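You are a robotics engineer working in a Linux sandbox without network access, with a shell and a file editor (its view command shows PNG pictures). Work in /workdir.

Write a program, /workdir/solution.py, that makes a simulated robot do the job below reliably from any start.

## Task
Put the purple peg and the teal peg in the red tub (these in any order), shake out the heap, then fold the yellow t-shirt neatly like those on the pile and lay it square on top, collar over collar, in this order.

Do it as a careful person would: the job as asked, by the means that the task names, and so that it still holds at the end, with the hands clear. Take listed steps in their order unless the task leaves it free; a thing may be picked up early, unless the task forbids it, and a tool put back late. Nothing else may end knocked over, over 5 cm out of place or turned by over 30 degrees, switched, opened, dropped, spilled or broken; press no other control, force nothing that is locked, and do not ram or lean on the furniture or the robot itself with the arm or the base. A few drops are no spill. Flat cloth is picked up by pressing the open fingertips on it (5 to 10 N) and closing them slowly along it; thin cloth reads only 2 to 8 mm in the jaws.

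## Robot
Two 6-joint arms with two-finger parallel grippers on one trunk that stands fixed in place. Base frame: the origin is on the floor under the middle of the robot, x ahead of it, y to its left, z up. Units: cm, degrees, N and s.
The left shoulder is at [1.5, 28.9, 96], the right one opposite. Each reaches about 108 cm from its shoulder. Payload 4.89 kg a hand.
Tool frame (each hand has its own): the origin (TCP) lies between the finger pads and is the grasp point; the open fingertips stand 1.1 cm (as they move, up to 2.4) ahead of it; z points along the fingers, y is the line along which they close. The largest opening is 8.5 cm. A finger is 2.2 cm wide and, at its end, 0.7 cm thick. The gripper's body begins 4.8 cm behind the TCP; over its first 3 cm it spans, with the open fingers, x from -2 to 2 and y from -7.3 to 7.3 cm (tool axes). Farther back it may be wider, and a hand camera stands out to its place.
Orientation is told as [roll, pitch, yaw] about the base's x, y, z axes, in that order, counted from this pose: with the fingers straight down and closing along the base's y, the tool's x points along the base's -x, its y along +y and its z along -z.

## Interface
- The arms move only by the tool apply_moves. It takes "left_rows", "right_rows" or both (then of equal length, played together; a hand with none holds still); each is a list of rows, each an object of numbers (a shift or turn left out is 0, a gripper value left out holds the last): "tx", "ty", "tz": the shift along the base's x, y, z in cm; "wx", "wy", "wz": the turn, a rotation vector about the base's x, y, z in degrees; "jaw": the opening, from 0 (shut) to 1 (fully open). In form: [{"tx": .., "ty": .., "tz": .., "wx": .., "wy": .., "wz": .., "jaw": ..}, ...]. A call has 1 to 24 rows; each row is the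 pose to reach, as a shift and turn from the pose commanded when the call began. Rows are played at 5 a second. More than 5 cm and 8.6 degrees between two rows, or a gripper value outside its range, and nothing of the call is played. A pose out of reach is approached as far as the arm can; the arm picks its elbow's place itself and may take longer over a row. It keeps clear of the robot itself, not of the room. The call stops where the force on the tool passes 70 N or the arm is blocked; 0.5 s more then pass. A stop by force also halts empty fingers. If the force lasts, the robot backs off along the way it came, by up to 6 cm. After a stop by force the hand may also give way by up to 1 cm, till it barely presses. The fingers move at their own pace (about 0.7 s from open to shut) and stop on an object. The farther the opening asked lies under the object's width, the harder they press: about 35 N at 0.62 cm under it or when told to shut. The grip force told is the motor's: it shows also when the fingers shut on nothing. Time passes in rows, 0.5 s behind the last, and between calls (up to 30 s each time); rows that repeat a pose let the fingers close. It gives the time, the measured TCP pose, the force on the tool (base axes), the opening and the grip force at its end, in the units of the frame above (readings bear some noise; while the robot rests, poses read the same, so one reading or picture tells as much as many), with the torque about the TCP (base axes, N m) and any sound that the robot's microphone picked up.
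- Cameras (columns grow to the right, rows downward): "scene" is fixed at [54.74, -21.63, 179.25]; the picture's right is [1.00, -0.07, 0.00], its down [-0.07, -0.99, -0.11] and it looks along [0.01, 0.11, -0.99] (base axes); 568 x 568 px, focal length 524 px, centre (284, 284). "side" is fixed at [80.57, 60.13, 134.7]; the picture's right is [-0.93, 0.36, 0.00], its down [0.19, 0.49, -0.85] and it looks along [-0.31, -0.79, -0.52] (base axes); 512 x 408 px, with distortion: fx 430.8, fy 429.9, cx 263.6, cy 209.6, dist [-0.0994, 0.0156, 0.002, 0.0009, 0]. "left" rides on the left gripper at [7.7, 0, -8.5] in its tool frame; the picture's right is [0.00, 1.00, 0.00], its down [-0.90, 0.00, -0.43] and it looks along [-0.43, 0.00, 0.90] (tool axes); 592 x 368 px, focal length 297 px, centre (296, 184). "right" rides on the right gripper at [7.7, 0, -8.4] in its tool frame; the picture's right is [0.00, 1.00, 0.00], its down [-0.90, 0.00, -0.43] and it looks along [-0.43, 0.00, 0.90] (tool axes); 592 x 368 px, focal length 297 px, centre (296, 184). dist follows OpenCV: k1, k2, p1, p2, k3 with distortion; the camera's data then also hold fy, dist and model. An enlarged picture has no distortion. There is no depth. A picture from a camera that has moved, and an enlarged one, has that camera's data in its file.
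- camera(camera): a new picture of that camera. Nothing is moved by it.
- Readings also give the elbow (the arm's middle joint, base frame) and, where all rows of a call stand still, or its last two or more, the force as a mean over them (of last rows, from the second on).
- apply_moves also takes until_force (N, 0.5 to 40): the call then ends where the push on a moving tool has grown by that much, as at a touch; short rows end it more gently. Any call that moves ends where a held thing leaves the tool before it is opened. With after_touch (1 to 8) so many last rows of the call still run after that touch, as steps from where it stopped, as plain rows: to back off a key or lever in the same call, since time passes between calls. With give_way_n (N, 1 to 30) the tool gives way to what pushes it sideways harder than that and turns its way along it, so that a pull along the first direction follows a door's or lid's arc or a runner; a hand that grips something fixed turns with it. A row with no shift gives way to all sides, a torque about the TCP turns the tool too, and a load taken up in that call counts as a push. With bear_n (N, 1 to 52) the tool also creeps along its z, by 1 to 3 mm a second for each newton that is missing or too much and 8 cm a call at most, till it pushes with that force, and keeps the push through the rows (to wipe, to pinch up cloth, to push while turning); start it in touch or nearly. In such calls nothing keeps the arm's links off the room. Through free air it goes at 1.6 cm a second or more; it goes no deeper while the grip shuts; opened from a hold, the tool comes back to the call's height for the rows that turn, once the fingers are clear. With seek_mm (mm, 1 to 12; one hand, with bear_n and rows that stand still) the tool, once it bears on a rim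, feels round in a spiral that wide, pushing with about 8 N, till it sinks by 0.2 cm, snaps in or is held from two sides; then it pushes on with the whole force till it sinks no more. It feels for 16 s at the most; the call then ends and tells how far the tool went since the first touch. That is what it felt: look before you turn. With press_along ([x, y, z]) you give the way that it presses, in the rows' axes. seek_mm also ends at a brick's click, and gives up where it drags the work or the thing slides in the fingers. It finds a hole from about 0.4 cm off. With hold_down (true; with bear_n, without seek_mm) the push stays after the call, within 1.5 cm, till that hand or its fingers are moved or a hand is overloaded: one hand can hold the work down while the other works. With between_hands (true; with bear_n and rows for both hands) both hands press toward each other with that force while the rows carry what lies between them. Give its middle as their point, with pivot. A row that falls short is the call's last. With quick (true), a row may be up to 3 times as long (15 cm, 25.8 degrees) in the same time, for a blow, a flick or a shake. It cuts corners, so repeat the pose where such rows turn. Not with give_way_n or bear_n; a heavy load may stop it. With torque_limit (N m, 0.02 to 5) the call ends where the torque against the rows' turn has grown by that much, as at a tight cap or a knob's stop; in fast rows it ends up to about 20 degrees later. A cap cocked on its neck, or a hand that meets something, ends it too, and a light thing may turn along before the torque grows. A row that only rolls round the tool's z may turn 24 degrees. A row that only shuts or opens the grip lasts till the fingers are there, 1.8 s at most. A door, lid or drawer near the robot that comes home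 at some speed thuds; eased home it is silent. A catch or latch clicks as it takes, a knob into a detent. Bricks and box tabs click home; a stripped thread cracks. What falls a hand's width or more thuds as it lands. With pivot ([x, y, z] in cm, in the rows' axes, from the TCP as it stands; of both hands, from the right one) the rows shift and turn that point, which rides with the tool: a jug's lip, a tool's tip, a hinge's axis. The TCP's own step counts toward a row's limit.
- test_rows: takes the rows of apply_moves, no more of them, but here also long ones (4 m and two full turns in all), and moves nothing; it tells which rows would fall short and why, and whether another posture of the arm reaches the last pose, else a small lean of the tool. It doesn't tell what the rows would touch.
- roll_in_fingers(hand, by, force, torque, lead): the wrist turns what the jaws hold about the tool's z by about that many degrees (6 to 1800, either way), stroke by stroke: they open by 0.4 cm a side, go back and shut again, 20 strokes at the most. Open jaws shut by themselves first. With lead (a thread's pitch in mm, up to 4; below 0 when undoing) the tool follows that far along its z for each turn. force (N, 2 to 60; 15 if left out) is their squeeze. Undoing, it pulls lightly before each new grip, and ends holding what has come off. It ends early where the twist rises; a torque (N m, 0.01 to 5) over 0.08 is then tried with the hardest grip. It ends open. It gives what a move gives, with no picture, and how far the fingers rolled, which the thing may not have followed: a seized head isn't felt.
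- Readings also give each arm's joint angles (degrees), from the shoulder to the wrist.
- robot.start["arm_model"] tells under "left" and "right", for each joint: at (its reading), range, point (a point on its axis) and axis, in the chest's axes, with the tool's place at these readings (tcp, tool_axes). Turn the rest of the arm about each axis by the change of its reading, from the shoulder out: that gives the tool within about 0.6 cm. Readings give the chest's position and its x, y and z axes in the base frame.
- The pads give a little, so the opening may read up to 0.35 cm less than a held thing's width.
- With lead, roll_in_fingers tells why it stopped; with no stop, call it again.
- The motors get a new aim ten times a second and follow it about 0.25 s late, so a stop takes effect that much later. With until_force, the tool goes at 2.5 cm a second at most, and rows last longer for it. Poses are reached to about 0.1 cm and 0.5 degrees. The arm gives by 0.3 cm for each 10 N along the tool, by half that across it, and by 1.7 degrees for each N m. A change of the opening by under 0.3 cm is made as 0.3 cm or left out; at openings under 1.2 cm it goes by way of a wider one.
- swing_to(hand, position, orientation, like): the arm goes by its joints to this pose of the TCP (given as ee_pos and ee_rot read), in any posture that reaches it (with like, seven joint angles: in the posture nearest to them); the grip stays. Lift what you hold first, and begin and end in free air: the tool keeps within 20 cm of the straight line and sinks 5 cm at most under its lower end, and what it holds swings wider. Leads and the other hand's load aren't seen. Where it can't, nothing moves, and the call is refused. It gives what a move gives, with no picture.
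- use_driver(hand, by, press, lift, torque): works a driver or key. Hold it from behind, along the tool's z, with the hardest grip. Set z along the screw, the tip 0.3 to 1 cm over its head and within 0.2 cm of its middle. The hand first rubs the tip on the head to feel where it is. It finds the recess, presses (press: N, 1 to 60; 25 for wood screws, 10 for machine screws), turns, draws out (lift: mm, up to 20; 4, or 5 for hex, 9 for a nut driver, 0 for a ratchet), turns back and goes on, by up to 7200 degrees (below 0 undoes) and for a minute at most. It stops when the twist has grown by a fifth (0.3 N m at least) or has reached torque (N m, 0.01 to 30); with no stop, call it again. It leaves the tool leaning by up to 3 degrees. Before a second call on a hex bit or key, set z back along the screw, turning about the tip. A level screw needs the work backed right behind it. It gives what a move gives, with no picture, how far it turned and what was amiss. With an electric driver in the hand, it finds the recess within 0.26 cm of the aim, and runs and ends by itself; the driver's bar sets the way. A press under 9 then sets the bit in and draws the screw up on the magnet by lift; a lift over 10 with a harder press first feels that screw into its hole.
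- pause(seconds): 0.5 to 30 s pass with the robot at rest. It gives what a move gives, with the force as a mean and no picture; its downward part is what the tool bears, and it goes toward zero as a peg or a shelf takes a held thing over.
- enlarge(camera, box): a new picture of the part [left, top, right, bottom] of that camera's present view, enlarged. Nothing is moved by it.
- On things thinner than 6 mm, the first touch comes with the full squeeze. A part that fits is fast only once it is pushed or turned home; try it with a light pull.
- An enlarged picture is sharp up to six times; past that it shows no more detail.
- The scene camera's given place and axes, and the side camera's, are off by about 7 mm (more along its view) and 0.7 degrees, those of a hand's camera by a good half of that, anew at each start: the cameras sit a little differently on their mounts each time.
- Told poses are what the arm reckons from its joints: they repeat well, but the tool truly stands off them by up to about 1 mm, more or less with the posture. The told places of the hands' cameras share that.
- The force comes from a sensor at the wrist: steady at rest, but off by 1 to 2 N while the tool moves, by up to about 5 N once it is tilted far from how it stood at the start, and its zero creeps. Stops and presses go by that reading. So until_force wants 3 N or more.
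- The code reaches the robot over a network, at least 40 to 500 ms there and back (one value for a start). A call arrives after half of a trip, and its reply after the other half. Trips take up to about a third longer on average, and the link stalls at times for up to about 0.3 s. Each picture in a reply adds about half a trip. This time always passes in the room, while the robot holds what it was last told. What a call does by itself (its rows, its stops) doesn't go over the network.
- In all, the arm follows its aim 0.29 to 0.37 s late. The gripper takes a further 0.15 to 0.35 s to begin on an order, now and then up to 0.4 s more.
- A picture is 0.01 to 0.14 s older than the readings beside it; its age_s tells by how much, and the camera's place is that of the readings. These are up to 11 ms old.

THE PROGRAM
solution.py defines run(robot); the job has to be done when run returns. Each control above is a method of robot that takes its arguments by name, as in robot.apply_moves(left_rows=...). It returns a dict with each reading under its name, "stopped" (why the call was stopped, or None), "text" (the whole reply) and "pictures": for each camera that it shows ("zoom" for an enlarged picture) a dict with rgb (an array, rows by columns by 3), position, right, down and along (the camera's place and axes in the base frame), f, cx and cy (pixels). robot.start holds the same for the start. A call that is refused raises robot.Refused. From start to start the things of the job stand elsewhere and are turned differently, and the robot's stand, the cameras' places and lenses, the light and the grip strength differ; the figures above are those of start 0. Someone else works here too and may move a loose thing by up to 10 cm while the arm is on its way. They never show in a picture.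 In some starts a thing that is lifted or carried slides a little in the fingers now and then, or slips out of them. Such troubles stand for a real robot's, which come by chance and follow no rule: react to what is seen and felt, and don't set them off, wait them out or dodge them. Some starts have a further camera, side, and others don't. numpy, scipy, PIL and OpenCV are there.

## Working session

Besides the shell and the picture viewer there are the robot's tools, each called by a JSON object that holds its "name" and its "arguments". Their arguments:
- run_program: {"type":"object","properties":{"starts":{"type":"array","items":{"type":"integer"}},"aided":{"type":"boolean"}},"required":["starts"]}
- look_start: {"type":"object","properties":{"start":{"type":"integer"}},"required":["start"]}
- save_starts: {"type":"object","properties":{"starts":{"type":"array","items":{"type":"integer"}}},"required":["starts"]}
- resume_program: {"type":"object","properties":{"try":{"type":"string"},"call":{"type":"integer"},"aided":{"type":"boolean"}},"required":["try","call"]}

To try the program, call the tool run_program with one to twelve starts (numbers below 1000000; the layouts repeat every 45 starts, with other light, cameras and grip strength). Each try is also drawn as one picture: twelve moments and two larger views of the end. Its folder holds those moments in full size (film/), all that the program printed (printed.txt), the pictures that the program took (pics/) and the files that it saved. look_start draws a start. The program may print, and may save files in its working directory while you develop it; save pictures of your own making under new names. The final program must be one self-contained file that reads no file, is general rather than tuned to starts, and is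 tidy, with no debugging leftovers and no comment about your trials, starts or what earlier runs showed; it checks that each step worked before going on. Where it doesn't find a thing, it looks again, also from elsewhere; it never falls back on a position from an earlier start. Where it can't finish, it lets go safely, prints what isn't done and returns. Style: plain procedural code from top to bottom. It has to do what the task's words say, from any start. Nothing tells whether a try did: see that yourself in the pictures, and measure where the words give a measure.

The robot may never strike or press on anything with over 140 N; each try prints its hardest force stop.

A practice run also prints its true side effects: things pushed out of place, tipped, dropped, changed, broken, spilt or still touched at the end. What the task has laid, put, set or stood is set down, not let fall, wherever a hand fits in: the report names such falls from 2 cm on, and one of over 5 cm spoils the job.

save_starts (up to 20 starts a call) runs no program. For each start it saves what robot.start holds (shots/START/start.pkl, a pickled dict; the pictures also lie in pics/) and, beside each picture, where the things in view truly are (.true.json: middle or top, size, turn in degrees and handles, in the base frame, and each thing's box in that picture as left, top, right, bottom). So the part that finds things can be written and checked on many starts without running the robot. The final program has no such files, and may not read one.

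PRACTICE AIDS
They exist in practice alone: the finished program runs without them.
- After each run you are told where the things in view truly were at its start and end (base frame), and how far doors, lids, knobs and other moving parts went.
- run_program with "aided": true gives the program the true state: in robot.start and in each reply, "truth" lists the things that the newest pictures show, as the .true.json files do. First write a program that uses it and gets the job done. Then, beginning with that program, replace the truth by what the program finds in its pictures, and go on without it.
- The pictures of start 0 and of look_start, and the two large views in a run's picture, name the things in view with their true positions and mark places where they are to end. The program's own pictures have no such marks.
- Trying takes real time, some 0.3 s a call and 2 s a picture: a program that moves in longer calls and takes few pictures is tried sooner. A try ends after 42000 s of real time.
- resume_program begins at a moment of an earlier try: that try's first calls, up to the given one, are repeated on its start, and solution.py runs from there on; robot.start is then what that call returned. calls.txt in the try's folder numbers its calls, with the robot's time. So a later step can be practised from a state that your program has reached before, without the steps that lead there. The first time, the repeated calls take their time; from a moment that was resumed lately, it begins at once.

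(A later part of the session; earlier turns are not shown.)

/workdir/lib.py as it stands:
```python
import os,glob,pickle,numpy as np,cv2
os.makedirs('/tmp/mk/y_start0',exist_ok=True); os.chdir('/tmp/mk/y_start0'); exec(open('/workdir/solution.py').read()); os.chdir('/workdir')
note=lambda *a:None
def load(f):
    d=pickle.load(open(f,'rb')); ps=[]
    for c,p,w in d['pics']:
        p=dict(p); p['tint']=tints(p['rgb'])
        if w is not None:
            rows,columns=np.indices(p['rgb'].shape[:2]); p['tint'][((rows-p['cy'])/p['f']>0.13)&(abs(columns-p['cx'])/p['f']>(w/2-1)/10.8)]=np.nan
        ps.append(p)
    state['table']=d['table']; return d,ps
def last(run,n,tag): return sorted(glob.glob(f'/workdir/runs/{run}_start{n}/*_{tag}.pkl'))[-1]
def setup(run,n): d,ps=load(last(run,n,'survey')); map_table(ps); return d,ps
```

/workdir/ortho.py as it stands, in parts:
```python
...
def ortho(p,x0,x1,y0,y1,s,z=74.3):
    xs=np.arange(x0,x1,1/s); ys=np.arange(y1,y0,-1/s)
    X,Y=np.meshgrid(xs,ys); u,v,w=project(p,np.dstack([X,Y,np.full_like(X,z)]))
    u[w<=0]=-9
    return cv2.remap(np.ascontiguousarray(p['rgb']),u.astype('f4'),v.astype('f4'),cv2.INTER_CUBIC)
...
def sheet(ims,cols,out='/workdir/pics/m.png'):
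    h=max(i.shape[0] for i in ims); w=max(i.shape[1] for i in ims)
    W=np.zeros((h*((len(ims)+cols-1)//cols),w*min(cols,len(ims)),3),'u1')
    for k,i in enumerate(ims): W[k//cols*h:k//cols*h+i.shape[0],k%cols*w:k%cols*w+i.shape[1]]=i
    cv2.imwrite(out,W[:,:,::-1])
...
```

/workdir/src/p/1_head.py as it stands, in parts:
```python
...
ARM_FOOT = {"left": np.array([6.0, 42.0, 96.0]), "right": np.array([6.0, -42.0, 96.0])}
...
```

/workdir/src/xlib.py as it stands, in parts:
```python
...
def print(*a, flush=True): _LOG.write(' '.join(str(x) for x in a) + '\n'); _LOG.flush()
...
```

View /workdir/pics/a.png

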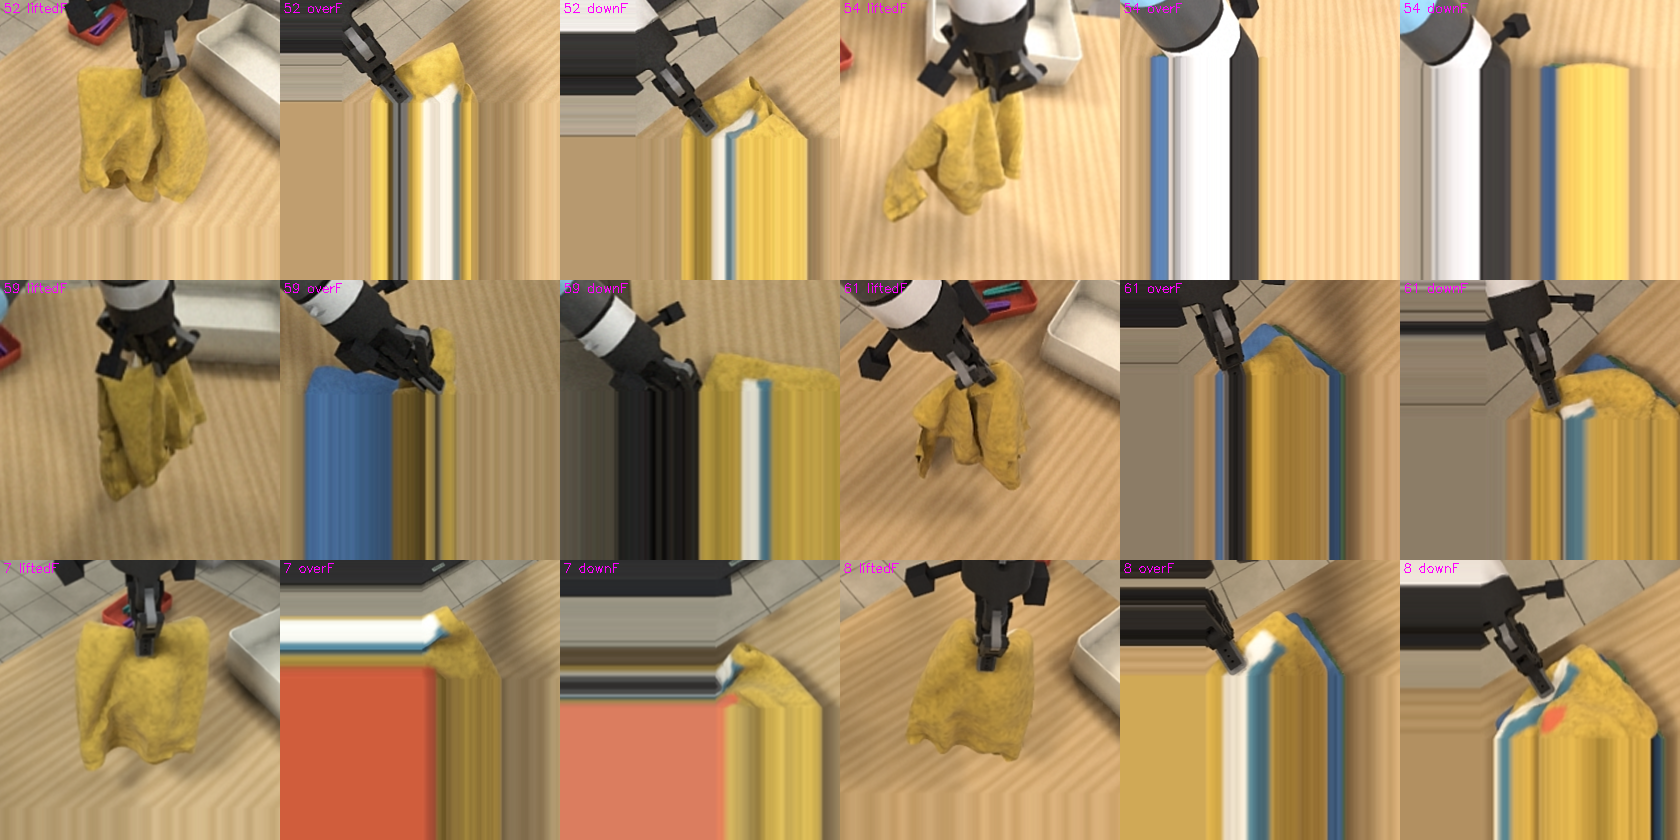

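View /workdir/pics/b.png

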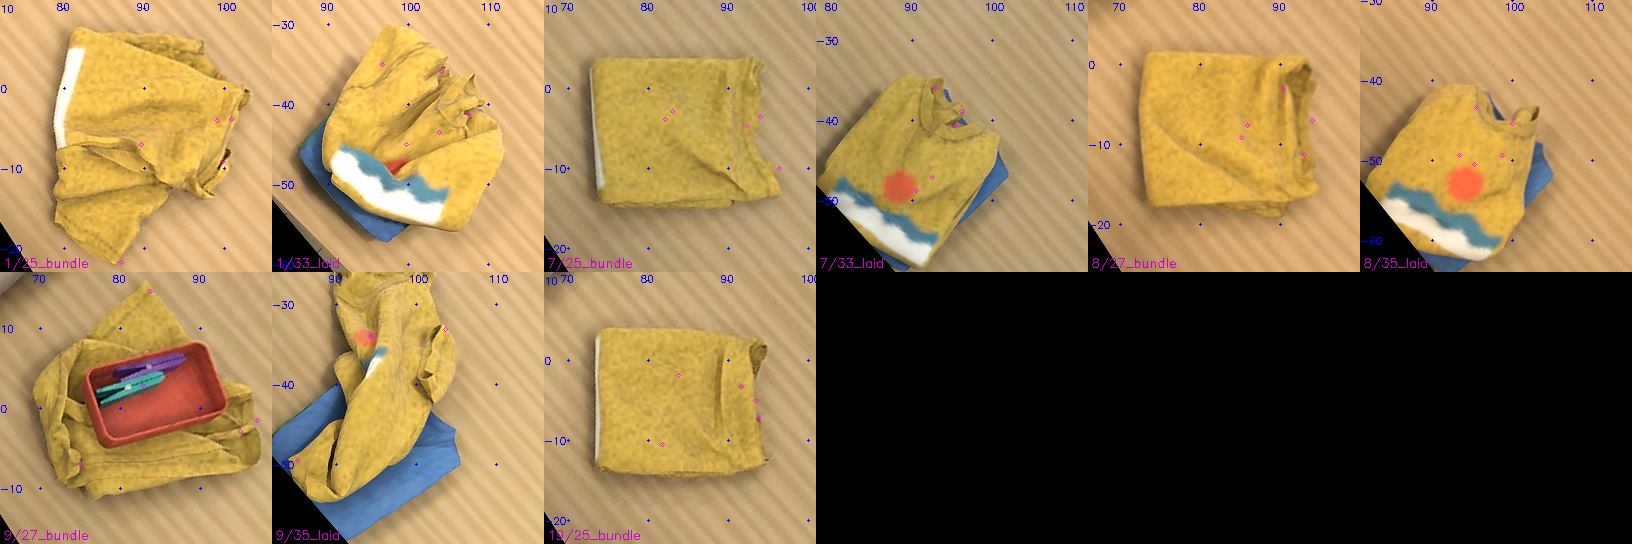

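```bash
cd /workdir; sed -n '/stacking/,/^def run/p' /tmp/p_008/5_cloth.py; grep -n 'BUNDLE\|HALF\|STACK\|FOLD' /tmp/p_008/1_head.py; for n in 7 8; do grep '^variant' runs/008_start$n/log.txt; sed -n '/^bundle/,$p' runs/008_start$n/log.txt | grep -v TRUTH | sed 's/| \[[^|]*|/|/' | cut -c1-200; done; for n in 52 59 61; do sed -n '/^bundle/,$p' runs/011_start$n/log.txt | grep -v TRUTH | sed 's/| \[[^|]*|/|/' | cut -c1-200 | head -8; done
```

```text
# ---------------------------------------------------------------- stacking

def scoop_pose(edge, axis, yaw, ahead, opening, lean, floor=0.0):
    """The pose whose lower fingertip touches the floor this far past an edge."""
    across, down = np.sin(np.radians(lean)), np.cos(np.radians(lean))
    short, half = finger_shortening(opening), opening / 2 + 0.7
    return pose(edge + (ahead + short * across + half * down) * axis, floor + half * across - short * down,
                yaw, lean * axis, opening)


def lift_folded(edge, axis):
    """Slides a finger under the last fold, grips it and lifts the shirt until it hangs."""
    yaw = angle_of(axis) + 90
    before = scoop_pose(edge, axis, yaw, -2.0, SCOOP_OPENING, SCOOP_LEAN, 0.05)
    travel({"left": parked("left"), "right": shifted(before, up=2.5)})
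    move({"right": before}, pace=0.9)
    if SCOOP_PUSH > -2:
        move({"right": shifted(before, (SCOOP_PUSH + 2) * axis)}, pace=1.0)
    openings = np.linspace(SCOOP_OPENING, 1.5, 7)
    closing = np.array([scoop_pose(edge, axis, yaw, SCOOP_PUSH + (SCOOP_OPENING - each) * SCOOP_DRIFT, each, SCOOP_LEAN, 0.05)
                        for each in openings])
    closing[:, 6] = np.append(openings[1:], 0)
    play({"right": closing})
    move({"right": shifted(state["right"], opening=0.0)})
    check_grip(["right"])
    hand_shots("scoop", ["right"])  #dev
    tips = state["right"][:2]
    move(*with_leans([{"right": pose(tips + ahead * axis, height, yaw, lean * axis)}
                      for ahead, height, lean in ((1, 8, SCOOP_LEAN), (5, 18, SCOOP_LEAN / 2), (8, state["pile"]["height"] + 26, 0))]),
         pace=3.0)
    check_grip(["right"])
    hand_shots("lifted", ["right"]); fixed_shots("lifted")  #dev


def over_pile(ahead, height, yaw):
    """The pose this far past the pile's near edge and over its top, or as far as the arm reaches."""
    pile = state["pile"]
    poses = np.array([pose(pile["middle"] + (ahead - short - pile["length"] / 2) * pile["axis"], pile["height"] + height,
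                           yaw, lean * pile["axis"]) for short in range(16) for lean in range(int(STACK_LEAN), 81, 5)])
    cost = (ahead - (poses[:, :2] - pile["middle"]) @ pile["axis"]) * 0.5 + np.hypot(poses[:, 4], poses[:, 5]) / 20
    return choose({"right": (poses, cost)})


def lay_on_pile():
    """Turns the hanging shirt round so that its front will be on top, and lays it on the pile."""
    pile = state["pile"]
    yaw = angle_of(pile["axis"]) - 90
    grip = 2.5
    free = pile["length"] - grip
    goals = [over_pile(grip + ahead * free, 0.9 + height * free, yaw)
             for ahead, height in ((0.85, 1.25), (0.85, 0.92), (0.6, 0.72), (0.33, 0.48), (0.12, 0.22), (0, 0))]
    note("stack goals", [((goal["right"][:2] - pile["middle"]) @ pile["axis"] + pile["length"] / 2).round(1) for goal in goals])  #dev
    halfway = (state["right"] + goals[0]["right"]) / 2
    halfway[3:6] = yaw, 0, 0
    move(*with_leans([{"right": halfway}]), goals[0], pace=3.0)
    check_grip(["right"])
    hand_shots("over", ["right"]); fixed_shots("over")  #dev
    move(*goals[1:], pace=2.0)
    hand_shots("down", ["right"]); fixed_shots("down")  #dev
    move({"right": shifted(state["right"], up=0.5, opening=3.0)})
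    move({"right": shifted(state["right"], -6 * pile["axis"])}, {"right": shifted(state["right"], -8 * pile["axis"], 8)}, pace=2.0)


def stack_shirt(edge, axis):
    lift_folded(edge, axis)
    lay_on_pile()
    pictures = pile_pictures(state["pile"]["middle"])
    laid = stacked_rectangle(pictures, "yellow")
    laid["axis"] = collar_end(pictures, laid)
    note("laid", laid["middle"], angle_of(laid["axis"]), laid["length"], laid["width"], laid["height"]); snap("laid")  #dev


def find_pile(pictures):
    for picture in pictures:
        found = patches(coloured(from_above(picture, 3), "blue") & (distance_from(state["top"]) < 3), 60)
        if found:
            return {"middle": cells(found[0]).mean(0)}
    return None


def run(robot):
50:FOLD_FOLLOW = 0.5
53:FOLD_SLACK = 0.5
54:FOLD_ARCH = 0.8
55:FOLD_LEAN = 20.0
58:HALF_SHIFT = 0.0
65:STACK_LEAN = 55.0
variant {SCOOP_LEAN:10 SCOOP_PUSH:-1 SCOOP_OPENING:6 SCOOP_DRIFT:0.3 HALF_SHIFT:1.5 FOLD_FOLLOW:0 HEM_FOLLOW:0 SLEEVE_GRIP:25 FOLD_LEAN:20 STACK_LEAN:45}
bundle {middle:[84.5 -5.8] axis:<1.3> length:22.24 width:18.07}
  . travel<lift_folded n12  clk 193.2 real 3905 | [75.7 -5.9 76.6 96.4 10.   0.9] F[0.9 0.2 0.4] w6.05  
  . lift_folded<stack_shirt n3  clk 195.4 real 3973 | [75.7 -5.9 74.1 96.4 10.   1. ] F[0.2 0.  2.9] w6.05  
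  . lift_folded<stack_shirt n1  clk 196.3 real 4006 | [76.7 -5.8 74.1 96.4 10.   1. ] F[-0.6  0.5  2.8] w6.05  
  . lift_folded<stack_shirt n7  clk 198.7 real 4113 | [75.9 -5.9 74.7 96.2 10.6  1.3] F[ 3.1 -0.1  9.5] w0.93  
  . lift_folded<stack_shirt n1  clk 199.6 real 4162 | [75.9 -5.9 74.7 96.2 10.6  1.3] F[2.8 0.5 9.7] w0.93  
  . lift_folded<stack_shirt n11  clk 202.8 real 4300 | [ 83.7  -5.1 102.9  96.2   5.    0. ] F[ 0.1  0.5 -0.4] w0.83  
stack goals [18.6 18.6 13.8 8.7 4.8 2.5]
  . lay_on_pile<stack_shirt n24  clk 209 real 4559 | [ 99.7 -34.1 101.6 -44.8  28.7  27.3] F[0.9 0.4 0.8] w0.64  
  . lay_on_pile<stack_shirt n1  clk 210.8 real 4622 | [100.9 -36.3 101.6 -44.7  31.6  31.9] F[0.6 1.  0.2] w0.61  
  . lay_on_pile<stack_shirt n19  clk 216 real 4832 | [ 89.8 -47.4  78.7 -44.3  32.6  32.7] F[ 3.8  5.5 15.3] w0.77  
  . lay_on_pile<stack_shirt n1  clk 218.3 real 4937 | [ 89.7 -47.7  78.6 -44.9  32.1  31.8] F[2.4 0.4 4.2] w3.04  
  . lay_on_pile<stack_shirt n9  clk 221.6 real 5043 | [ 84.  -53.3  86.4 -45.   31.9  31.8] F[0.8 1.1 1.1] w2.94  
  . travel<pile_pictures n7  clk 224.7 real 5059 | [ 88.5 -35.7 104.4 -41.7   6.8  -5.9] F[ 0.5 -0.1  0.4] w8.51  
  . travel<pile_pictures n11  clk 228.6 real 5077 | [ 88.5 -48.2 104.3  42.2   6.7   5.9] F[0.5 0.3 0.7] w8.51  
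collar detail 0.0224 0.0389
laid [ 89.8 -45.2] -125 19.37 16.63 6.477
variant {SCOOP_LEAN:60 SCOOP_PUSH:3 SCOOP_OPENING:5 SCOOP_DRIFT:0 FOLD_FOLLOW:1 HEM_FOLLOW:0.6 SLEEVE_GRIP:60 FOLD_LEAN:5 STACK_LEAN:60}
bundle {middle:[83.4 -9. ] axis:<-0.0> length:21.25 width:19.5}
  . travel<lift_folded n14  clk 246.5 real 4289 | [73.  -8.8 79.2 94.3 60.   4.7] F[-0.5 -2.9  0. ] w5.00  
  . lift_folded<stack_shirt n3  clk 248 real 4296 | [73.  -8.9 76.7 94.2 60.   4.6] F[-1.  -2.8  2.4] w4.96  
  . lift_folded<stack_shirt n5  clk 249.9 real 4328 | [77.9 -8.5 76.7 94.2 59.7  4.6] F[-3.2 -3.5  3.6] w5.00  
  . lift_folded<stack_shirt n7  clk 252.6 real 4409 | [77.4 -8.7 76.8 93.8 61.2  4.5] F[-0.2 -3.3 -0.2] w0.61 stopped in row 7 (right hand): the arm was blocked (forearm on something outside); the com
  . lift_folded<stack_shirt n1  clk 253.7 real 4454 | [77.4 -8.7 76.8 93.8 61.2  4.5] F[-0.1 -3.2 -0.1] w0.61  [the right forearm leant on something, up to 53 N hardest press of base, trunk or arm so 
  . lift_folded<stack_shirt n11  clk 257.5 real 4598 | [ 85.4  -8.1 102.9  94.2  15.1   0. ] F[ 0.  -0.7 -1.2] w0.48  [the right forearm leant on something, up to 9 N hardest press of base, trunk or a
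stack goals [18.7 18.7 13.9 8.8 4.8 2.5]
  . lay_on_pile<stack_shirt n24  clk 264.8 real 4853 | [103.7 -41.1 101.7 -42.7  40.4  44.1] F[-2.3 -0.8 -0.5] w0.40  [hardest press of base, trunk or arm so far: 82 N stops so far: 1]
  . lay_on_pile<stack_shirt n19  clk 270.9 real 5142 | [ 93.  -52.8  78.6 -42.4  41.1  44.8] F[ 0.3  1.8 14.1] w0.44  [hardest press of base, trunk or arm so far: 82 N stops so far: 1]
  . lay_on_pile<stack_shirt n1  clk 274.5 real 5312 | [ 92.9 -53.   78.5 -42.3  40.7  44.4] F[-1.3  0.2  4.2] w3.04  [hardest press of base, trunk or arm so far: 82 N stops so far: 1]
  . lay_on_pile<stack_shirt n9  clk 277.2 real 5401 | [ 87.5 -58.9  86.3 -42.4  40.5  44.4] F[-1.7  0.   0.4] w2.92  [hardest press of base, trunk or arm so far: 82 N stops so far: 1]
  . travel<pile_pictures n9  clk 280.1 real 5423 | [ 91.9 -40.2 104.4 -45.    6.2  -6.5] F[-0.4 -0.7 -0.3] w8.53  [hardest press of base, trunk or arm so far: 82 N stops so far: 1]
  . travel<pile_pictures n11  clk 283.8 real 5436 | [ 91.2 -52.8 104.4  39.    6.9   5.8] F[-0.8  0.3 -0.3] w8.53  [hardest press of base, trunk or arm so far: 82 N stops so far: 1]
collar detail 0.0156 0.0158
laid [ 92.6 -49.4] -14.93 18.84 15.93 7.013
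bundle {origin:[80.  -7.1] axis:<5.6> width:18.78 length:20.53 middle:[90.2 -6.1] sides:[9.827 9.769] area:381.2}
  . travel<lift_folded n10  clk 255.8 real 5967 | [ 78.5 -13.7 114.4  33.    7.9   4.8] F[-0.2  0.4 -1. ] w8.53  
  . travel<close_fingers n11  clk 258.7 real 5987 | [82.9 -6.8 76.5 95.7 10.2  0.9] F[ 0.4  0.5 -1.1] w6.03  
  . close_fingers<lift_folded n3  clk 260 real 6036 | [83.  -6.8 74.1 95.7 10.3  0.9] F[ 0.4 -0.1  1.3] w6.03  
  . close_fingers<lift_folded n7  clk 267.1 real 6361 | [82.3 -6.9 74.4 95.7 10.3  0.7] F[0.6 0.7 3.3] w0.68  
  . lift_folded<persist n11  clk 270.1 real 6486 | [ 85.9  -6.6 101.5  95.7  10.2   1.1] F[ 0.4  0.4 -1.3] w0.39  
stack goals [17.4 17.4 12.5 7.7 2.9] {right:[ 99.9 -36.7 101.5 -44.9  31.8  31.9   0. ]} {right:[ 89.6 -47.   79.9 -44.9  31.8  31.9   0. ]}
  . lay_on_pile<stack_shirt n23  clk 276.2 real 6723 | [ 99.8 -36.7 101.4 -44.6  31.6  31.9] F[ 0.3 -0.5 -1.5] w0.39  
bundle {origin:[76.4 -6.5] axis:<5.7> width:18.49 length:21 middle:[86.9 -5.5] sides:[9.469 9.356] area:384.1}
  . travel<lift_folded n9  clk 256.2 real 5642 | [ 74.8 -13.  114.4  32.9   7.7   5. ] F[-0.1 -0.3  0.7] w8.52  
  . travel<close_fingers n11  clk 259.2 real 5662 | [79.4 -6.  76.8 96.7  8.1 15.7] F[0.  0.2 1.2] w6.04  
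  . close_fingers<lift_folded n3  clk 260.6 real 5696 | [79.5 -6.  74.6 96.7  8.1 15.7] F[0.  0.4 4.6] w6.04  
  . close_fingers<lift_folded n7  clk 267.7 real 5924 | [78.8 -6.1 74.8 96.7  8.5 16.1] F[0.1 0.4 5. ] w0.60  
  . lift_folded<persist n11  clk 270.7 real 6042 | [ 82.4  -5.8 101.9  96.6   8.3  16. ] F[-0.1  0.2  0.3] w0.44  
stack goals [18 18 12.9 8 2] {right:[109.4 -42.  101.9 -73.5  56.    6.2   0. ]} {right:[ 94.9 -48.6  79.9 -73.5  56.    6.2   0. ]}
  . lay_on_pile<stack_shirt n24  clk 277 real 6245 | [107.8 -41.5 101.9 -68.6  50.5   4.3] F[0.5 1.  2. ] w0.44  
bundle {origin:[ 78.  -12.8] axis:<7.7> width:20.13 length:21.96 middle:[ 88.9 -11.3] sides:[10.64 10.82] area:425.8}
  . travel<lift_folded n10  clk 248.3 real 5978 | [ 77.5 -18.4 114.4  33.1   7.8   4.9] F[ 0.5 -0.7  0. ] w8.53  
  . travel<close_fingers n12  clk 251.5 real 5990 | [ 80.9 -11.8  77.1 100.5   4.9  31.2] F[ 0.1 -0.9  1.4] w6.01  
  . close_fingers<lift_folded n3  clk 252.8 real 6018 | [ 80.9 -11.8  74.7 100.5   4.9  31.2] F[ 0.5 -1.2  3.1] w6.01  
  . close_fingers<lift_folded n7  clk 255.7 real 6131 | [ 80.3 -11.9  74.9 100.6   5.2  31.2] F[ 1.2 -0.7  1.6] w0.43  
  . lift_folded<persist n11  clk 258.6 real 6231 | [ 83.9 -11.4 103.2 100.6   5.1  31.2] F[ 0.5 -0.8 -0.3] w0.43  
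stack goals [18.8 18.8 13.3 8.1 2.8] {right:[104.1 -46.3 103.1 -49.5  50.7  12.6   0. ]} {right:[ 94.5 -59.   80.1 -49.5  50.7  12.6   0. ]}
  . lay_on_pile<stack_shirt n23  clk 264.4 real 6418 | [104.  -46.2 103.1 -49.5  50.6  12.3] F[ 0.7 -1.1  0.3] w0.41  
```

```bash
cd /workdir; python3 view.py 4 0.7 raw scoopH,liftedH,overH,downH 008 7,8,1,10; cp pics/m.png pics/a.png; for n in 7 8; do grep 'TRUTH \(lifted\|over\|down\|bundle\|laid\)' runs/008_start$n/log.txt | cut -c1-300; done; tail -5 runs/008_start10/log.txt | cut -c1-300; head -30 runs/008_start7/calls.txt; cat runs/011_start52/printed.txt | head -30
```

```text
TRUTH bundle {centre:[82.9 -5.5 75.4] top_z:78.1 own_corners:[[96.4 -10 74.2] [94.1 -3.6 74.2] [83 -2.9 75.4] [82.2 -3.9 76.2]] lies_open:0.27 neck:[92.4 -4.8 74.2]}
TRUTH liftedH {centre:[84.3 -5.3 97.2] top_z:106.4 own_corners:[[86.4 -12.4 85.1] [86.4 -4.7 86.6] [84.5 -2.7 96.7] [85.3 -3.5 98.4]] lies_open:0.1 neck:[81.3 -6 86.8]}
TRUTH liftedF {centre:[84.6 -5.3 97.2] top_z:106.4 own_corners:[[87.3 -12.3 85.2] [87.2 -4.6 86.7] [84.8 -2.7 96.7] [85.5 -3.5 98.5]] lies_open:0.11 neck:[82.1 -6 86.7]}
TRUTH overH {centre:[100.8 -35.8 94.9] top_z:104 own_corners:[[97.1 -32.4 81.7] [100.1 -35.9 84] [103 -36.5 94.3] [102 -37 96.2]] lies_open:0.1 neck:[102.8 -31.7 85.6]}
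TRUTH overF {centre:[100.7 -35.8 94.9] top_z:104 own_corners:[[97.1 -32.2 81.8] [100 -36 84] [103 -36.5 94.3] [102 -37 96.2]] lies_open:0.1 neck:[102.8 -31.9 85.6]}
TRUTH downH {centre:[93.5 -42.7 79.8] top_z:83.3 own_corners:[[96.9 -32.1 78.4] [99.1 -36.7 79.5] [96.3 -43.2 80.7] [94.6 -44.8 78.9]] lies_open:0.22 neck:[100.1 -35.4 81.5]}
TRUTH downF {centre:[93.5 -42.7 79.8] top_z:83.3 own_corners:[[96.9 -32.1 78.4] [99.1 -36.7 79.5] [96.3 -43.2 80.7] [94.6 -44.8 78.9]] lies_open:0.22 neck:[100.1 -35.4 81.5]}
TRUTH laid {centre:[89.4 -46.7 79.9] top_z:82.7 own_corners:[[92.9 -36.1 78.3] [95.4 -40.7 79.3] [92.6 -47.2 80.8] [90.6 -48.8 79.1]] lies_open:0.23 neck:[96.2 -38.9 81]}
TRUTH bundle {centre:[82.3 -8.3 75.4] top_z:78.4 own_corners:[[93 -11.3 75.1] [90.4 -3.2 76.4] [85.2 -9.2 75.1] [85.9 -7.7 75.7]] lies_open:0.28 neck:[94 -7.1 74.2]}
TRUTH liftedH {centre:[85.1 -8.6 96.1] top_z:106.3 own_corners:[[88.9 -13.9 87] [88.5 -4.5 87] [86.8 -9.6 94.2] [88.1 -8 93.7]] lies_open:0.12 neck:[85.2 -9.3 83.9]}
TRUTH liftedF {centre:[85.1 -8.6 96] top_z:106.2 own_corners:[[88.8 -13.9 87] [88.5 -4.5 87] [86.7 -9.6 94.1] [88.1 -8 93.7]] lies_open:0.12 neck:[85 -9.3 83.9]}
TRUTH overH {centre:[103.8 -40.1 94.4] top_z:103.4 own_corners:[[102.3 -39.1 83.9] [102.6 -43.9 83.2] [104.9 -37.3 93.4] [106.2 -38.9 92.6]] lies_open:0.11 neck:[108.3 -33.8 84.5]}
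TRUTH overF {centre:[103.8 -40 94.3] top_z:103.4 own_corners:[[102.5 -38.9 83.9] [102.7 -43.6 83.1] [105 -37.1 93.5] [106.3 -38.7 92.6]] lies_open:0.11 neck:[108.5 -33.2 84.7]}
TRUTH downH {centre:[96.6 -47.5 80] top_z:84 own_corners:[[99.6 -39.6 81] [102.7 -45.2 79.4] [97.1 -45.5 82.1] [99 -46.6 81.8]] lies_open:0.22 neck:[103.8 -41.5 78.8]}
TRUTH downF {centre:[96.6 -47.5 80] top_z:84 own_corners:[[99.5 -39.7 81] [102.7 -45.2 79.3] [97.1 -45.5 82.1] [99 -46.6 81.8]] lies_open:0.22 neck:[103.8 -41.5 78.8]}
TRUTH laid {centre:[92.7 -51.7 80.4] top_z:83.9 own_corners:[[95.6 -43.4 80.6] [98.8 -49.4 79.2] [93.4 -49.4 82.3] [95.3 -50.5 82.1]] lies_open:0.23 neck:[100 -45.4 78.4]}
  . travel<pinch n15  clk 132.2 real 2306 | [103.9  -9.9  93.  -23.7  51.6 -30.7] F[0.5 1.1 1.9] w4.20 | [ 70.8 -12.7  91.7   1.    0.7   0.4] F[ 0.5 -0.2 -0.7] w4.25  [left hand out of reach, approached as far as the arm can: row 11 (row 11: joint 3 at its end (1 is at the shoulder); short by 2.3 c
TROUBLE a hand fell short of its goal
TRUTH troubleF {centre:[92.3 -15 75.9] top_z:80.1 own_corners:[[68 -16.4 76.4] [93.3 -20 78.6] [89.7 -9.5 74.4] [98 -24.6 74.4]] lies_open:0.31 neck:[108.2 -11.6 76.5]}
  TIGHT raised<let_go overlap 0 strain [2.883 0] [103.9  -9.9  93.  -23.7  56.6 -35.7   4.2] [ 70.8 -12.7  91.7   1.    0.7   0.4   4.2]
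  . let_go<run n1  clk 133.2 real 2313 | [103.9  -9.8  93.2 -23.3  56.8 -35.8] F[-0.2  0.8  1.9] w4.20 | [ 70.8 -12.7  91.7   1.1   0.7   0.4] F[ 0.7  0.5 -1. ] w4.25  
1 2.1 s apply_moves
2 2.2 s camera
3 2.5 s camera
4 6.0 s apply_moves
5 9.4 s apply_moves
6 12.4 s apply_moves
7 12.6 s camera
8 12.8 s camera
9 15.3 s apply_moves
10 15.5 s camera
11 15.7 s camera
12 19.6 s apply_moves
13 19.8 s camera
14 21.0 s apply_moves
15 22.8 s apply_moves
16 24.9 s apply_moves
17 26.0 s apply_moves
18 28.6 s apply_moves
19 28.7 s camera
20 30.4 s apply_moves
21 32.6 s apply_moves
22 34.0 s apply_moves
23 35.8 s apply_moves
24 35.9 s camera
25 39.0 s apply_moves
26 39.1 s camera
27 40.3 s apply_moves
28 42.1 s apply_moves
29 43.6 s apply_moves
30 44.8 s apply_moves
```

View /workdir/pics/a.png

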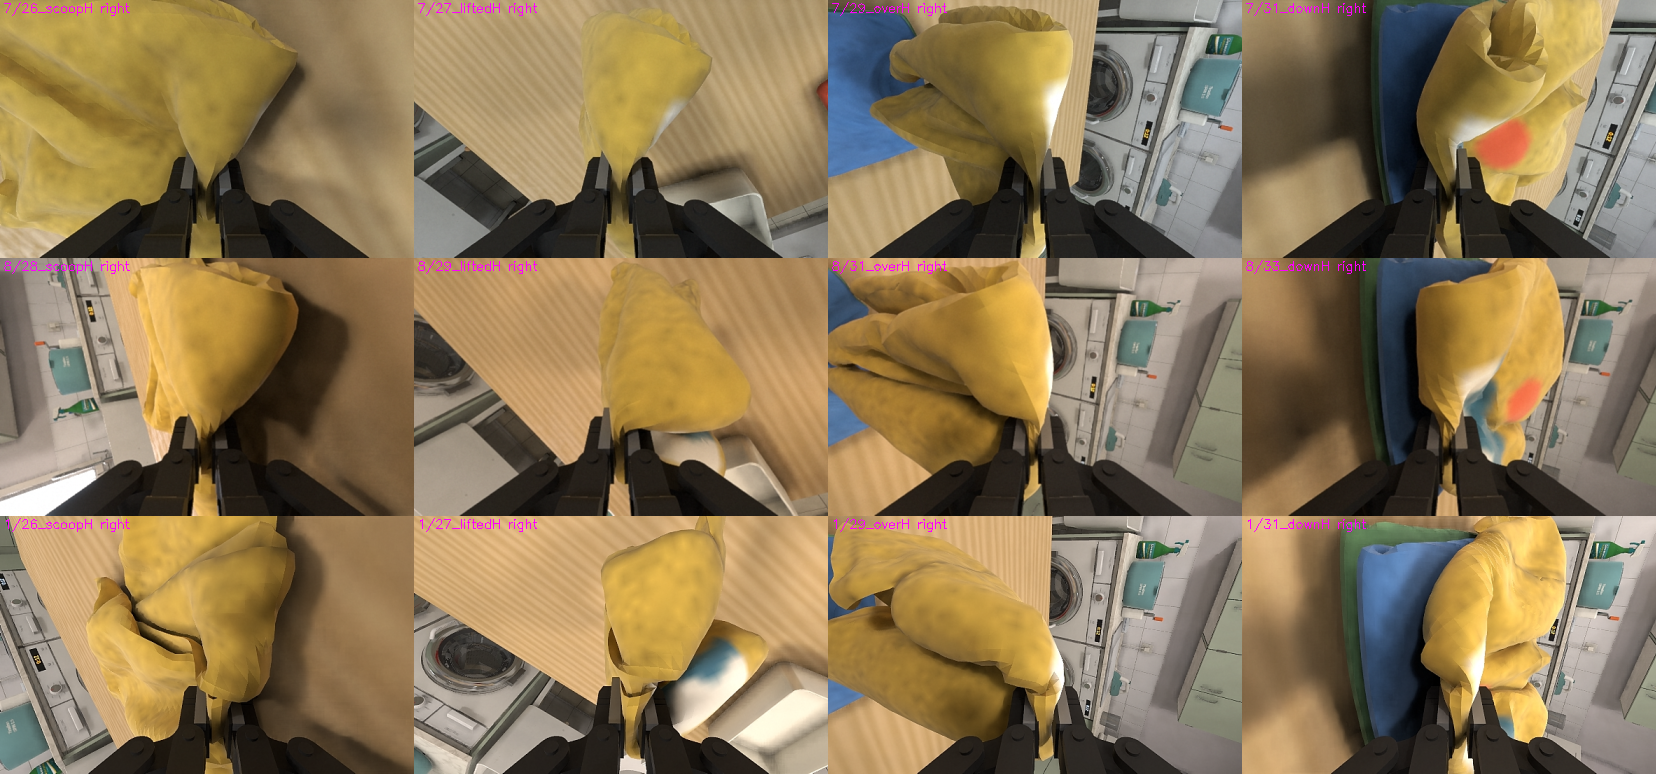

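```bash
cd /workdir; for n in 52 54 59 61 46 45 48; do echo == $n; grep 'TRUTH \(lay\|side\|bundle\|laid\|liftedH\|downH\)' runs/011_start$n/log.txt | sed 's/own_corners.*\]\] //' | cut -c1-120; done; python3 - <<'E'
import pickle
d=pickle.load(open('/workdir/runs/011_start59/26_laid.pkl','rb'))
for k,v in d['truth'].items(): print(k,v)
E
python3 view.py 5 7 25 lay1,side 011 52,54,59,61,46
```

```text
== 52
TRUTH lay1 {centre:[70.1 -16.4 74.9] top_z:77.9 lies_open:0.58 neck:[70.5 -11.4 74.6]}
TRUTH lay2 {centre:[79.7 -5.8 74.5] top_z:77.4 lies_open:0.93 neck:[99.2 -5.4 74.2]}
TRUTH lay2 {centre:[82.9 -5.6 74.6] top_z:77.2 lies_open:0.88 neck:[100.7 -3.9 74.2]}
TRUTH side {centre:[83 -8.5 74.8] top_z:78.5 lies_open:0.68 neck:[100.7 -3.9 74.2]}
TRUTH side {centre:[82.9 -6.2 75] top_z:79.4 lies_open:0.51 neck:[100.8 -4 74.2]}
TRUTH bundle {centre:[89.6 -5.9 75.6] top_z:78.5 lies_open:0.28 neck:[100.8 -4 74.2]}
TRUTH liftedH {centre:[86 -6.9 92.6] top_z:105.3 lies_open:0.13 neck:[85.7 -8.4 81.6]}
TRUTH downH {centre:[95.4 -41 80.1] top_z:84.1 lies_open:0.24 neck:[100.4 -34.7 78.6]}
TRUTH laid {centre:[95.4 -40.9 80] top_z:84.1 lies_open:0.26 neck:[100.2 -34.6 78.4]}
== 54
TRUTH lay1 {centre:[74 -15.7 75] top_z:78.2 lies_open:0.6 neck:[74.5 -13 74.2]}
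TRUTH lay2 {centre:[81.1 -5.3 74.5] top_z:76.9 lies_open:0.93 neck:[101.2 -4.9 74.2]}
TRUTH lay2 {centre:[82.7 -6.8 74.6] top_z:77.3 lies_open:0.88 neck:[99.7 -5.9 74.2]}
TRUTH side {centre:[82.7 -6.8 74.6] top_z:77.3 lies_open:0.88 neck:[99.7 -5.9 74.2]}
TRUTH side {centre:[82.5 -9.8 74.8] top_z:77.9 lies_open:0.7 neck:[99.9 -5.9 74.2]}
TRUTH side {centre:[82.6 -7.2 75.1] top_z:78 lies_open:0.51 neck:[99.9 -5.8 74.2]}
TRUTH bundle {centre:[88.1 -7.2 75.6] top_z:79.2 lies_open:0.3 neck:[100.1 -6.3 74.2]}
TRUTH liftedH {centre:[84.3 -7.8 92.8] top_z:105.8 lies_open:0.14 neck:[88.6 -5.7 80.9]}
TRUTH downH {centre:[100.6 -41.4 80.2] top_z:84.8 lies_open:0.29 neck:[104.4 -38.7 78.3]}
TRUTH laid {centre:[100.6 -41.3 80.1] top_z:84.8 lies_open:0.3 neck:[104.4 -38.7 78.4]}
== 59
TRUTH lay1 {centre:[70.2 -16 74.8] top_z:77.8 lies_open:0.6 neck:[70.3 -10.8 74.6]}
TRUTH lay2 {centre:[79.3 -5.9 74.5] top_z:77.2 lies_open:0.92 neck:[98.9 -5.7 74.2]}
TRUTH lay2 {centre:[79.1 -5 74.6] top_z:77 lies_open:0.88 neck:[96.5 -2.4 74.2]}
TRUTH side {centre:[79.3 -8 74.7] top_z:77.9 lies_open:0.68 neck:[97.1 -2.7 74.2]}
TRUTH side {centre:[79.1 -5.9 75] top_z:78.7 lies_open:0.51 neck:[97.2 -2.6 74.2]}
TRUTH bundle {centre:[85.7 -5.5 75.5] top_z:78.4 lies_open:0.28 neck:[97.2 -2.6 74.2]}
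TRUTH liftedH {centre:[82.4 -5.9 93.1] top_z:104.5 lies_open:0.12 neck:[81.8 -3.8 81.1]}
TRUTH downH {centre:[102.7 -44.7 80.2] top_z:83.7 lies_open:0.26 neck:[113.4 -42.9 80]}
TRUTH laid {centre:[102.8 -44.6 80.1] top_z:83.6 lies_open:0.27 neck:[113.6 -42.7 80]}
== 61
TRUTH lay1 {centre:[72.5 -16.7 74.9] top_z:77.9 lies_open:0.59 neck:[73.1 -11.7 74.6]}
TRUTH lay2 {centre:[83.2 -12.7 74.5] top_z:76.2 lies_open:0.91 neck:[102.6 -11.4 74.2]}
TRUTH lay2 {centre:[82.3 -9.8 74.6] top_z:77.4 lies_open:0.83 neck:[99.1 -5 74.2]}
TRUTH side {centre:[82.6 -12.7 74.8] top_z:78.3 lies_open:0.64 neck:[99.5 -5.2 74.2]}
TRUTH side {centre:[82.4 -11.6 75] top_z:78.3 lies_open:0.54 neck:[99.6 -5.1 74.2]}
TRUTH bundle {centre:[88.3 -10.1 75.4] top_z:78.9 lies_open:0.31 neck:[99.6 -5 74.2]}
TRUTH liftedH {centre:[83.7 -11.5 91.1] top_z:105.5 lies_open:0.12 neck:[88.3 -5.2 82.5]}
TRUTH downH {centre:[101.7 -50.6 80.4] top_z:84 lies_open:0.28 neck:[102.1 -47.9 78.3]}
TRUTH laid {centre:[101.8 -50.4 80.3] top_z:83.8 lies_open:0.28 neck:[102.1 -47.9 78.3]}
== 46
TRUTH lay1 {centre:[74.5 -15.2 75.1] top_z:78 lies_open:0.58 neck:[75.1 -11.2 74.3]}
TRUTH lay2 {centre:[83.5 -1.3 74.6] top_z:77.3 lies_open:0.88 neck:[103.5 -0.5 74.2]}
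TRUTH lay2 {centre:[83.8 -1 74.6] top_z:76.8 lies_open:0.85 neck:[101.2 0.8 74.2]}
TRUTH side {centre:[83.7 -3.3 74.8] top_z:78.1 lies_open:0.69 neck:[101.5 0.8 74.2]}
TRUTH side {centre:[83.5 -0.5 75.1] top_z:78.2 lies_open:0.5 neck:[101.7 0.9 74.2]}
TRUTH bundle {centre:[90.2 0.1 75.5] top_z:79 lies_open:0.27 neck:[101.7 1 74.2]}
TRUTH liftedH {centre:[87 0.2 94.5] top_z:104.8 lies_open:0.12 neck:[89.3 1.9 82]}
TRUTH downH {centre:[92.9 -52.8 79.6] top_z:84.4 lies_open:0.24 neck:[100.7 -45.4 78.8]}
TRUTH laid {centre:[93.1 -52.6 78.3] top_z:84.4 lies_open:0.25 neck:[100.8 -45.5 79.2]}
== 45
TRUTH lay1 {centre:[71.2 -15.6 74.8] top_z:77.6 lies_open:0.61 neck:[71.6 -10.9 74.6]}
TRUTH lay2 {centre:[82.6 -5.1 74.5] top_z:76.5 lies_open:0.91 neck:[102.2 -4.8 74.2]}
TRUTH lay2 {centre:[86.2 -4.9 74.6] top_z:77.8 lies_open:0.87 neck:[104.3 -5 74.2]}
== 48
TRUTH lay1 {centre:[73.7 -16.8 74.8] top_z:77.5 lies_open:0.6 neck:[74.8 -12.7 74.6]}
TRUTH lay2 {centre:[86.3 -8.7 74.5] top_z:78 lies_open:0.93 neck:[105.7 -8.6 74.2]}
TRUTH lay2 {centre:[90.2 -10.4 74.6] top_z:76.9 lies_open:0.87 neck:[106 -10.4 74.8]}
purple peg {'name': 'purple peg', 'centre': [45.6, 5.5, 75.2], 'size': [8.4, 1.8, 1.6], 'yaw': -22.0, 'tilt': 0, 'foot_top_z': [74.4, 76.0]}
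red tub {'name': 'red tub', 'top': [43.5, 4.5, 74.4], 'size': [14.0, 8.0], 'yaw': 165.0}
teal peg {'name': 'teal peg', 'centre': [41.3, 3.1, 75.2], 'size': [8.4, 1.8, 1.6], 'yaw': -16.0, 'tilt': 0, 'foot_top_z': [74.4, 76.0]}
folded blue t-shirt {'name': 'folded blue t-shirt', 'centre': [102.7, -44.1, 77.1], 'size': [18.9, 22.9, 2.1], 'yaw': -67.0, 'tilt': 0, 'foot_top_z': [76.1, 78.2]}
folded green t-shirt {'name': 'folded green t-shirt', 'centre': [103.1, -43.2, 75.0], 'size': [18.9, 22.9, 2.1], 'yaw': -69.0, 'tilt': 0, 'foot_top_z': [73.8, 76.2]}
small washing basket {'name': 'small washing basket', 'centre': [72.7, 33.4, 78.2], 'size': [28.0, 19.0, 8.5], 'yaw': -148.0, 'tilt': 0, 'foot_top_z': [74.0, 82.5]}
yellow t-shirt {'name': 'yellow t-shirt', 'centre': [102.8, -44.6, 80.1], 'corners': [[98.4, -56.7, 80.3], [117.0, -43.9, 80.2], [106.8, -33.5, 78.9], [90.4, -41.4, 81.0]], 'top_z': 83.6, 'own_corners': [[105.4, -37.6, 79.1], [108.0, -46.2, 78.9], [109.8, -44.3, 78.3], [106.6, -43.9, 79.2]], 'lies_open': 0.27, 'neck': [113.6, -42.7, 80.0]}
```

View /workdir/pics/m.png

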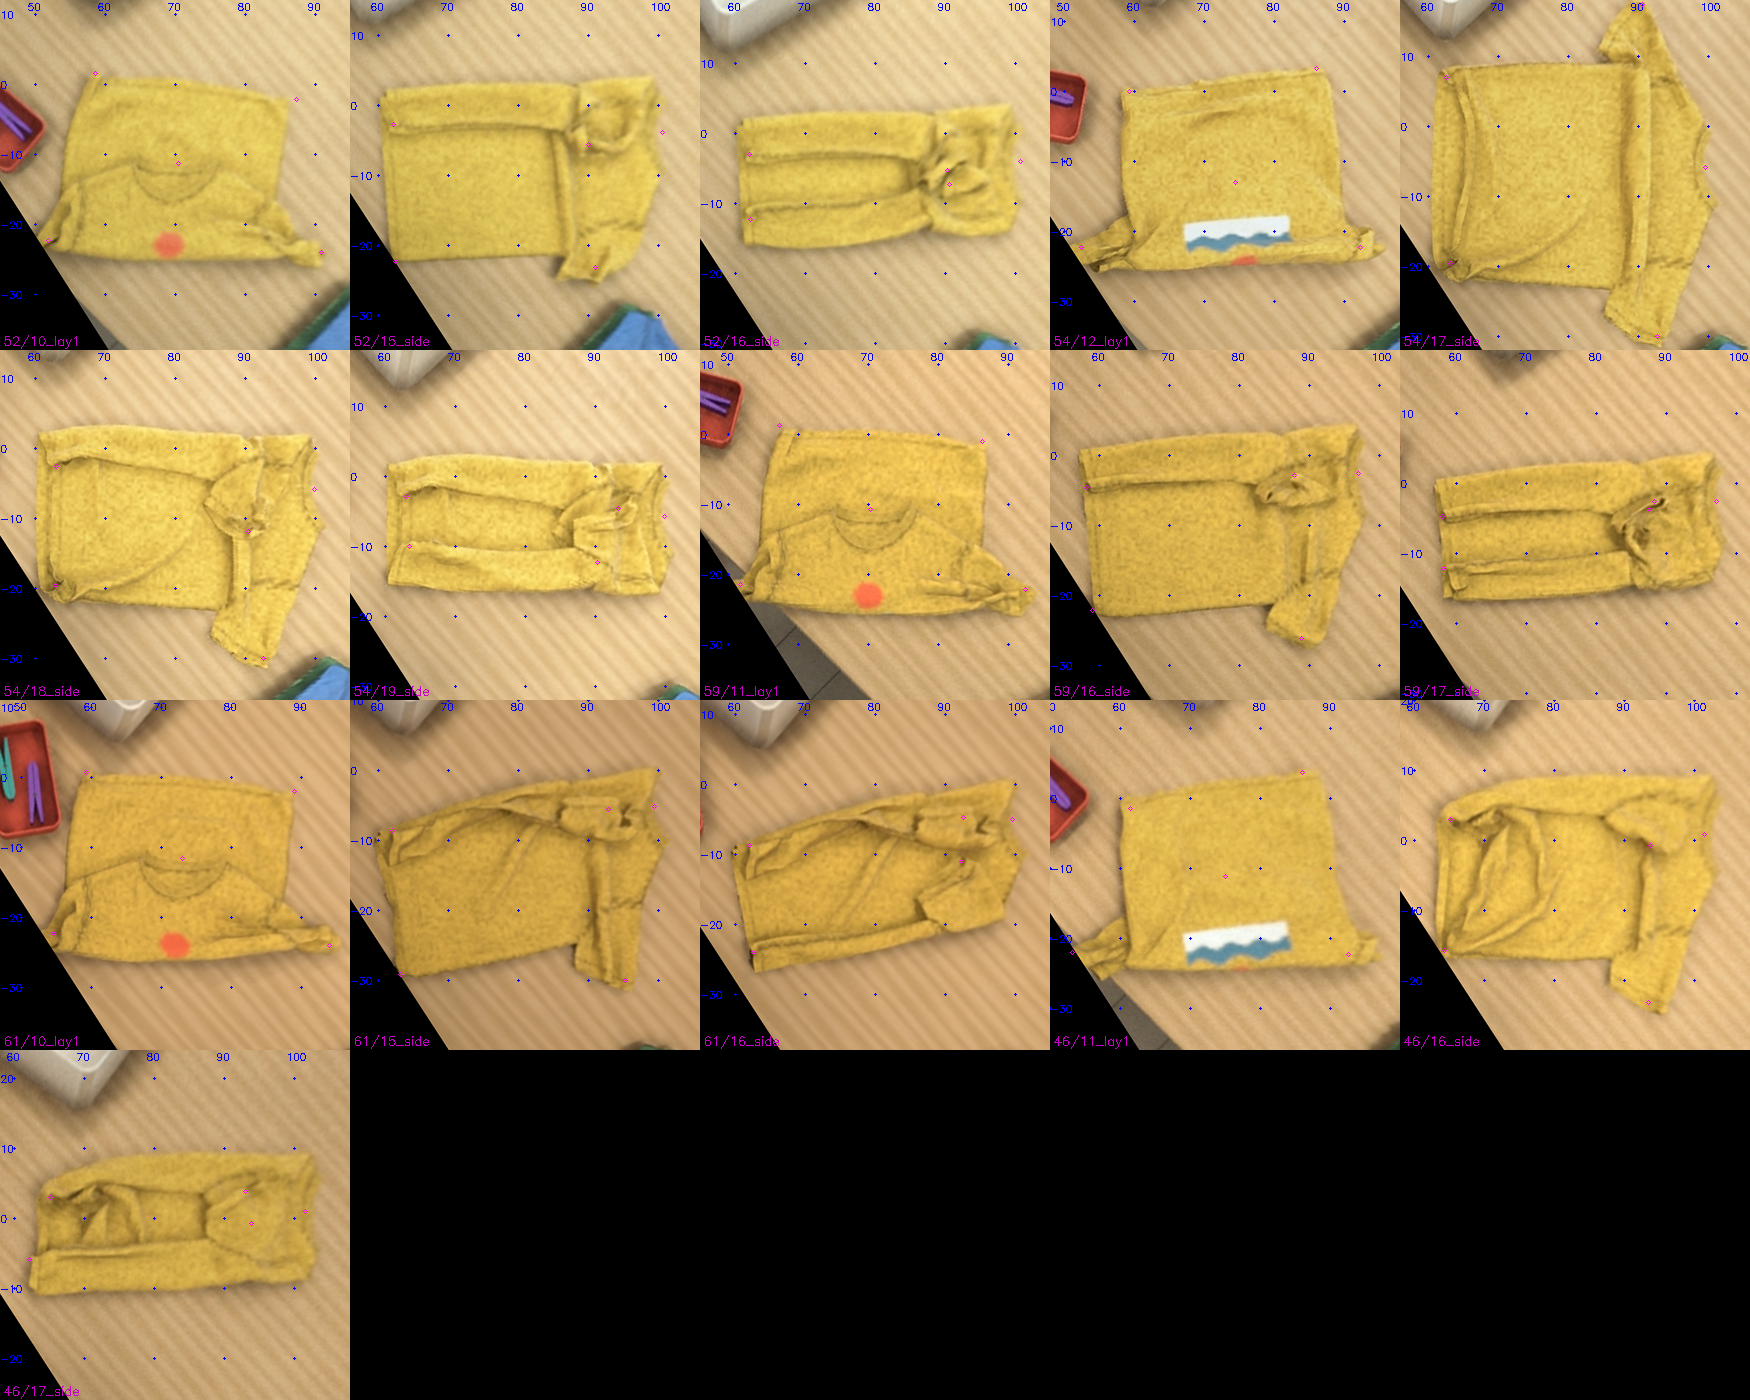

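```bash
cd /workdir; cat > /tmp/geo.py <<'E'
import sys; sys.path.insert(0,'/workdir')
from lib import *
from ortho import ortho,sheet
import json
ims=[]
for n in (0,1,3,4,7,8,9,10,14,16,17,19):
    d,ps=setup('008',n)
    s=4.5; x0,x1,y0,y1=25,125,-75,50
    a=[ortho(p[1],x0,x1,y0,y1,s,74).astype(float) for p in d['pics']]
    m=[(i.sum(2)>0)[...,None] for i in a]
    im=((a[0]+a[1])/np.maximum(m[0]*1+m[1],1)).astype('u1').copy()
    px=lambda q:(int((q[0]-x0)*s),int((y1-q[1])*s))
    for h,c in (('left',(255,0,0)),('right',(0,0,255))):
        for r in (92,102): cv2.circle(im,px(ARM_FOOT[h]),int(r*s),c,1)
    for x in range(30,125,10):
        cv2.putText(im,str(x),(px((x,0))[0]-8,10),0,.33,(0,0,255))
        for y in range(-70,50,10): cv2.circle(im,px((x,y)),1,(0,0,0),-1); cv2.putText(im,str(y),(0,px((0,y))[1]+4),0,.33,(0,0,255))
    cv2.putText(im,str(n),(30,30),0,.7,(255,0,255),2)
    ims.append(im)
sheet(ims,4)
E
python3 /tmp/geo.py; ls shots; python3 - <<'E'
import json,glob
for n in range(20):
    fs=glob.glob(f'/workdir/shots/{n}/pics/*scene*.true.json')+glob.glob(f'/workdir/shots/{n}/*scene*.true.json')
    T={}
    for f in glob.glob(f'/workdir/shots/{n}/**/*.true.json',recursive=True):
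        j=json.load(open(f)); j=j if isinstance(j,list) else j.get('things',j)
        for t in j: T[t['name']]=t
    g=lambda k,a='centre':(T[k][a][:2],T[k].get('yaw')) if k in T else None
    print(n,'pile',g('folded blue t-shirt'),'basket',g('small washing basket'),'tub',g('red tub','top'),'heap',g('yellow t-shirt'))
E
```

```text
0
1
10
11
12
13
14
15
16
17
18
19
2
3
4
5
6
7
8
9Traceback (most recent call last):
  File "<stdin>", line 9, in <module>
  File "<stdin>", line 8, in <lambda>
KeyError: 'top'
```

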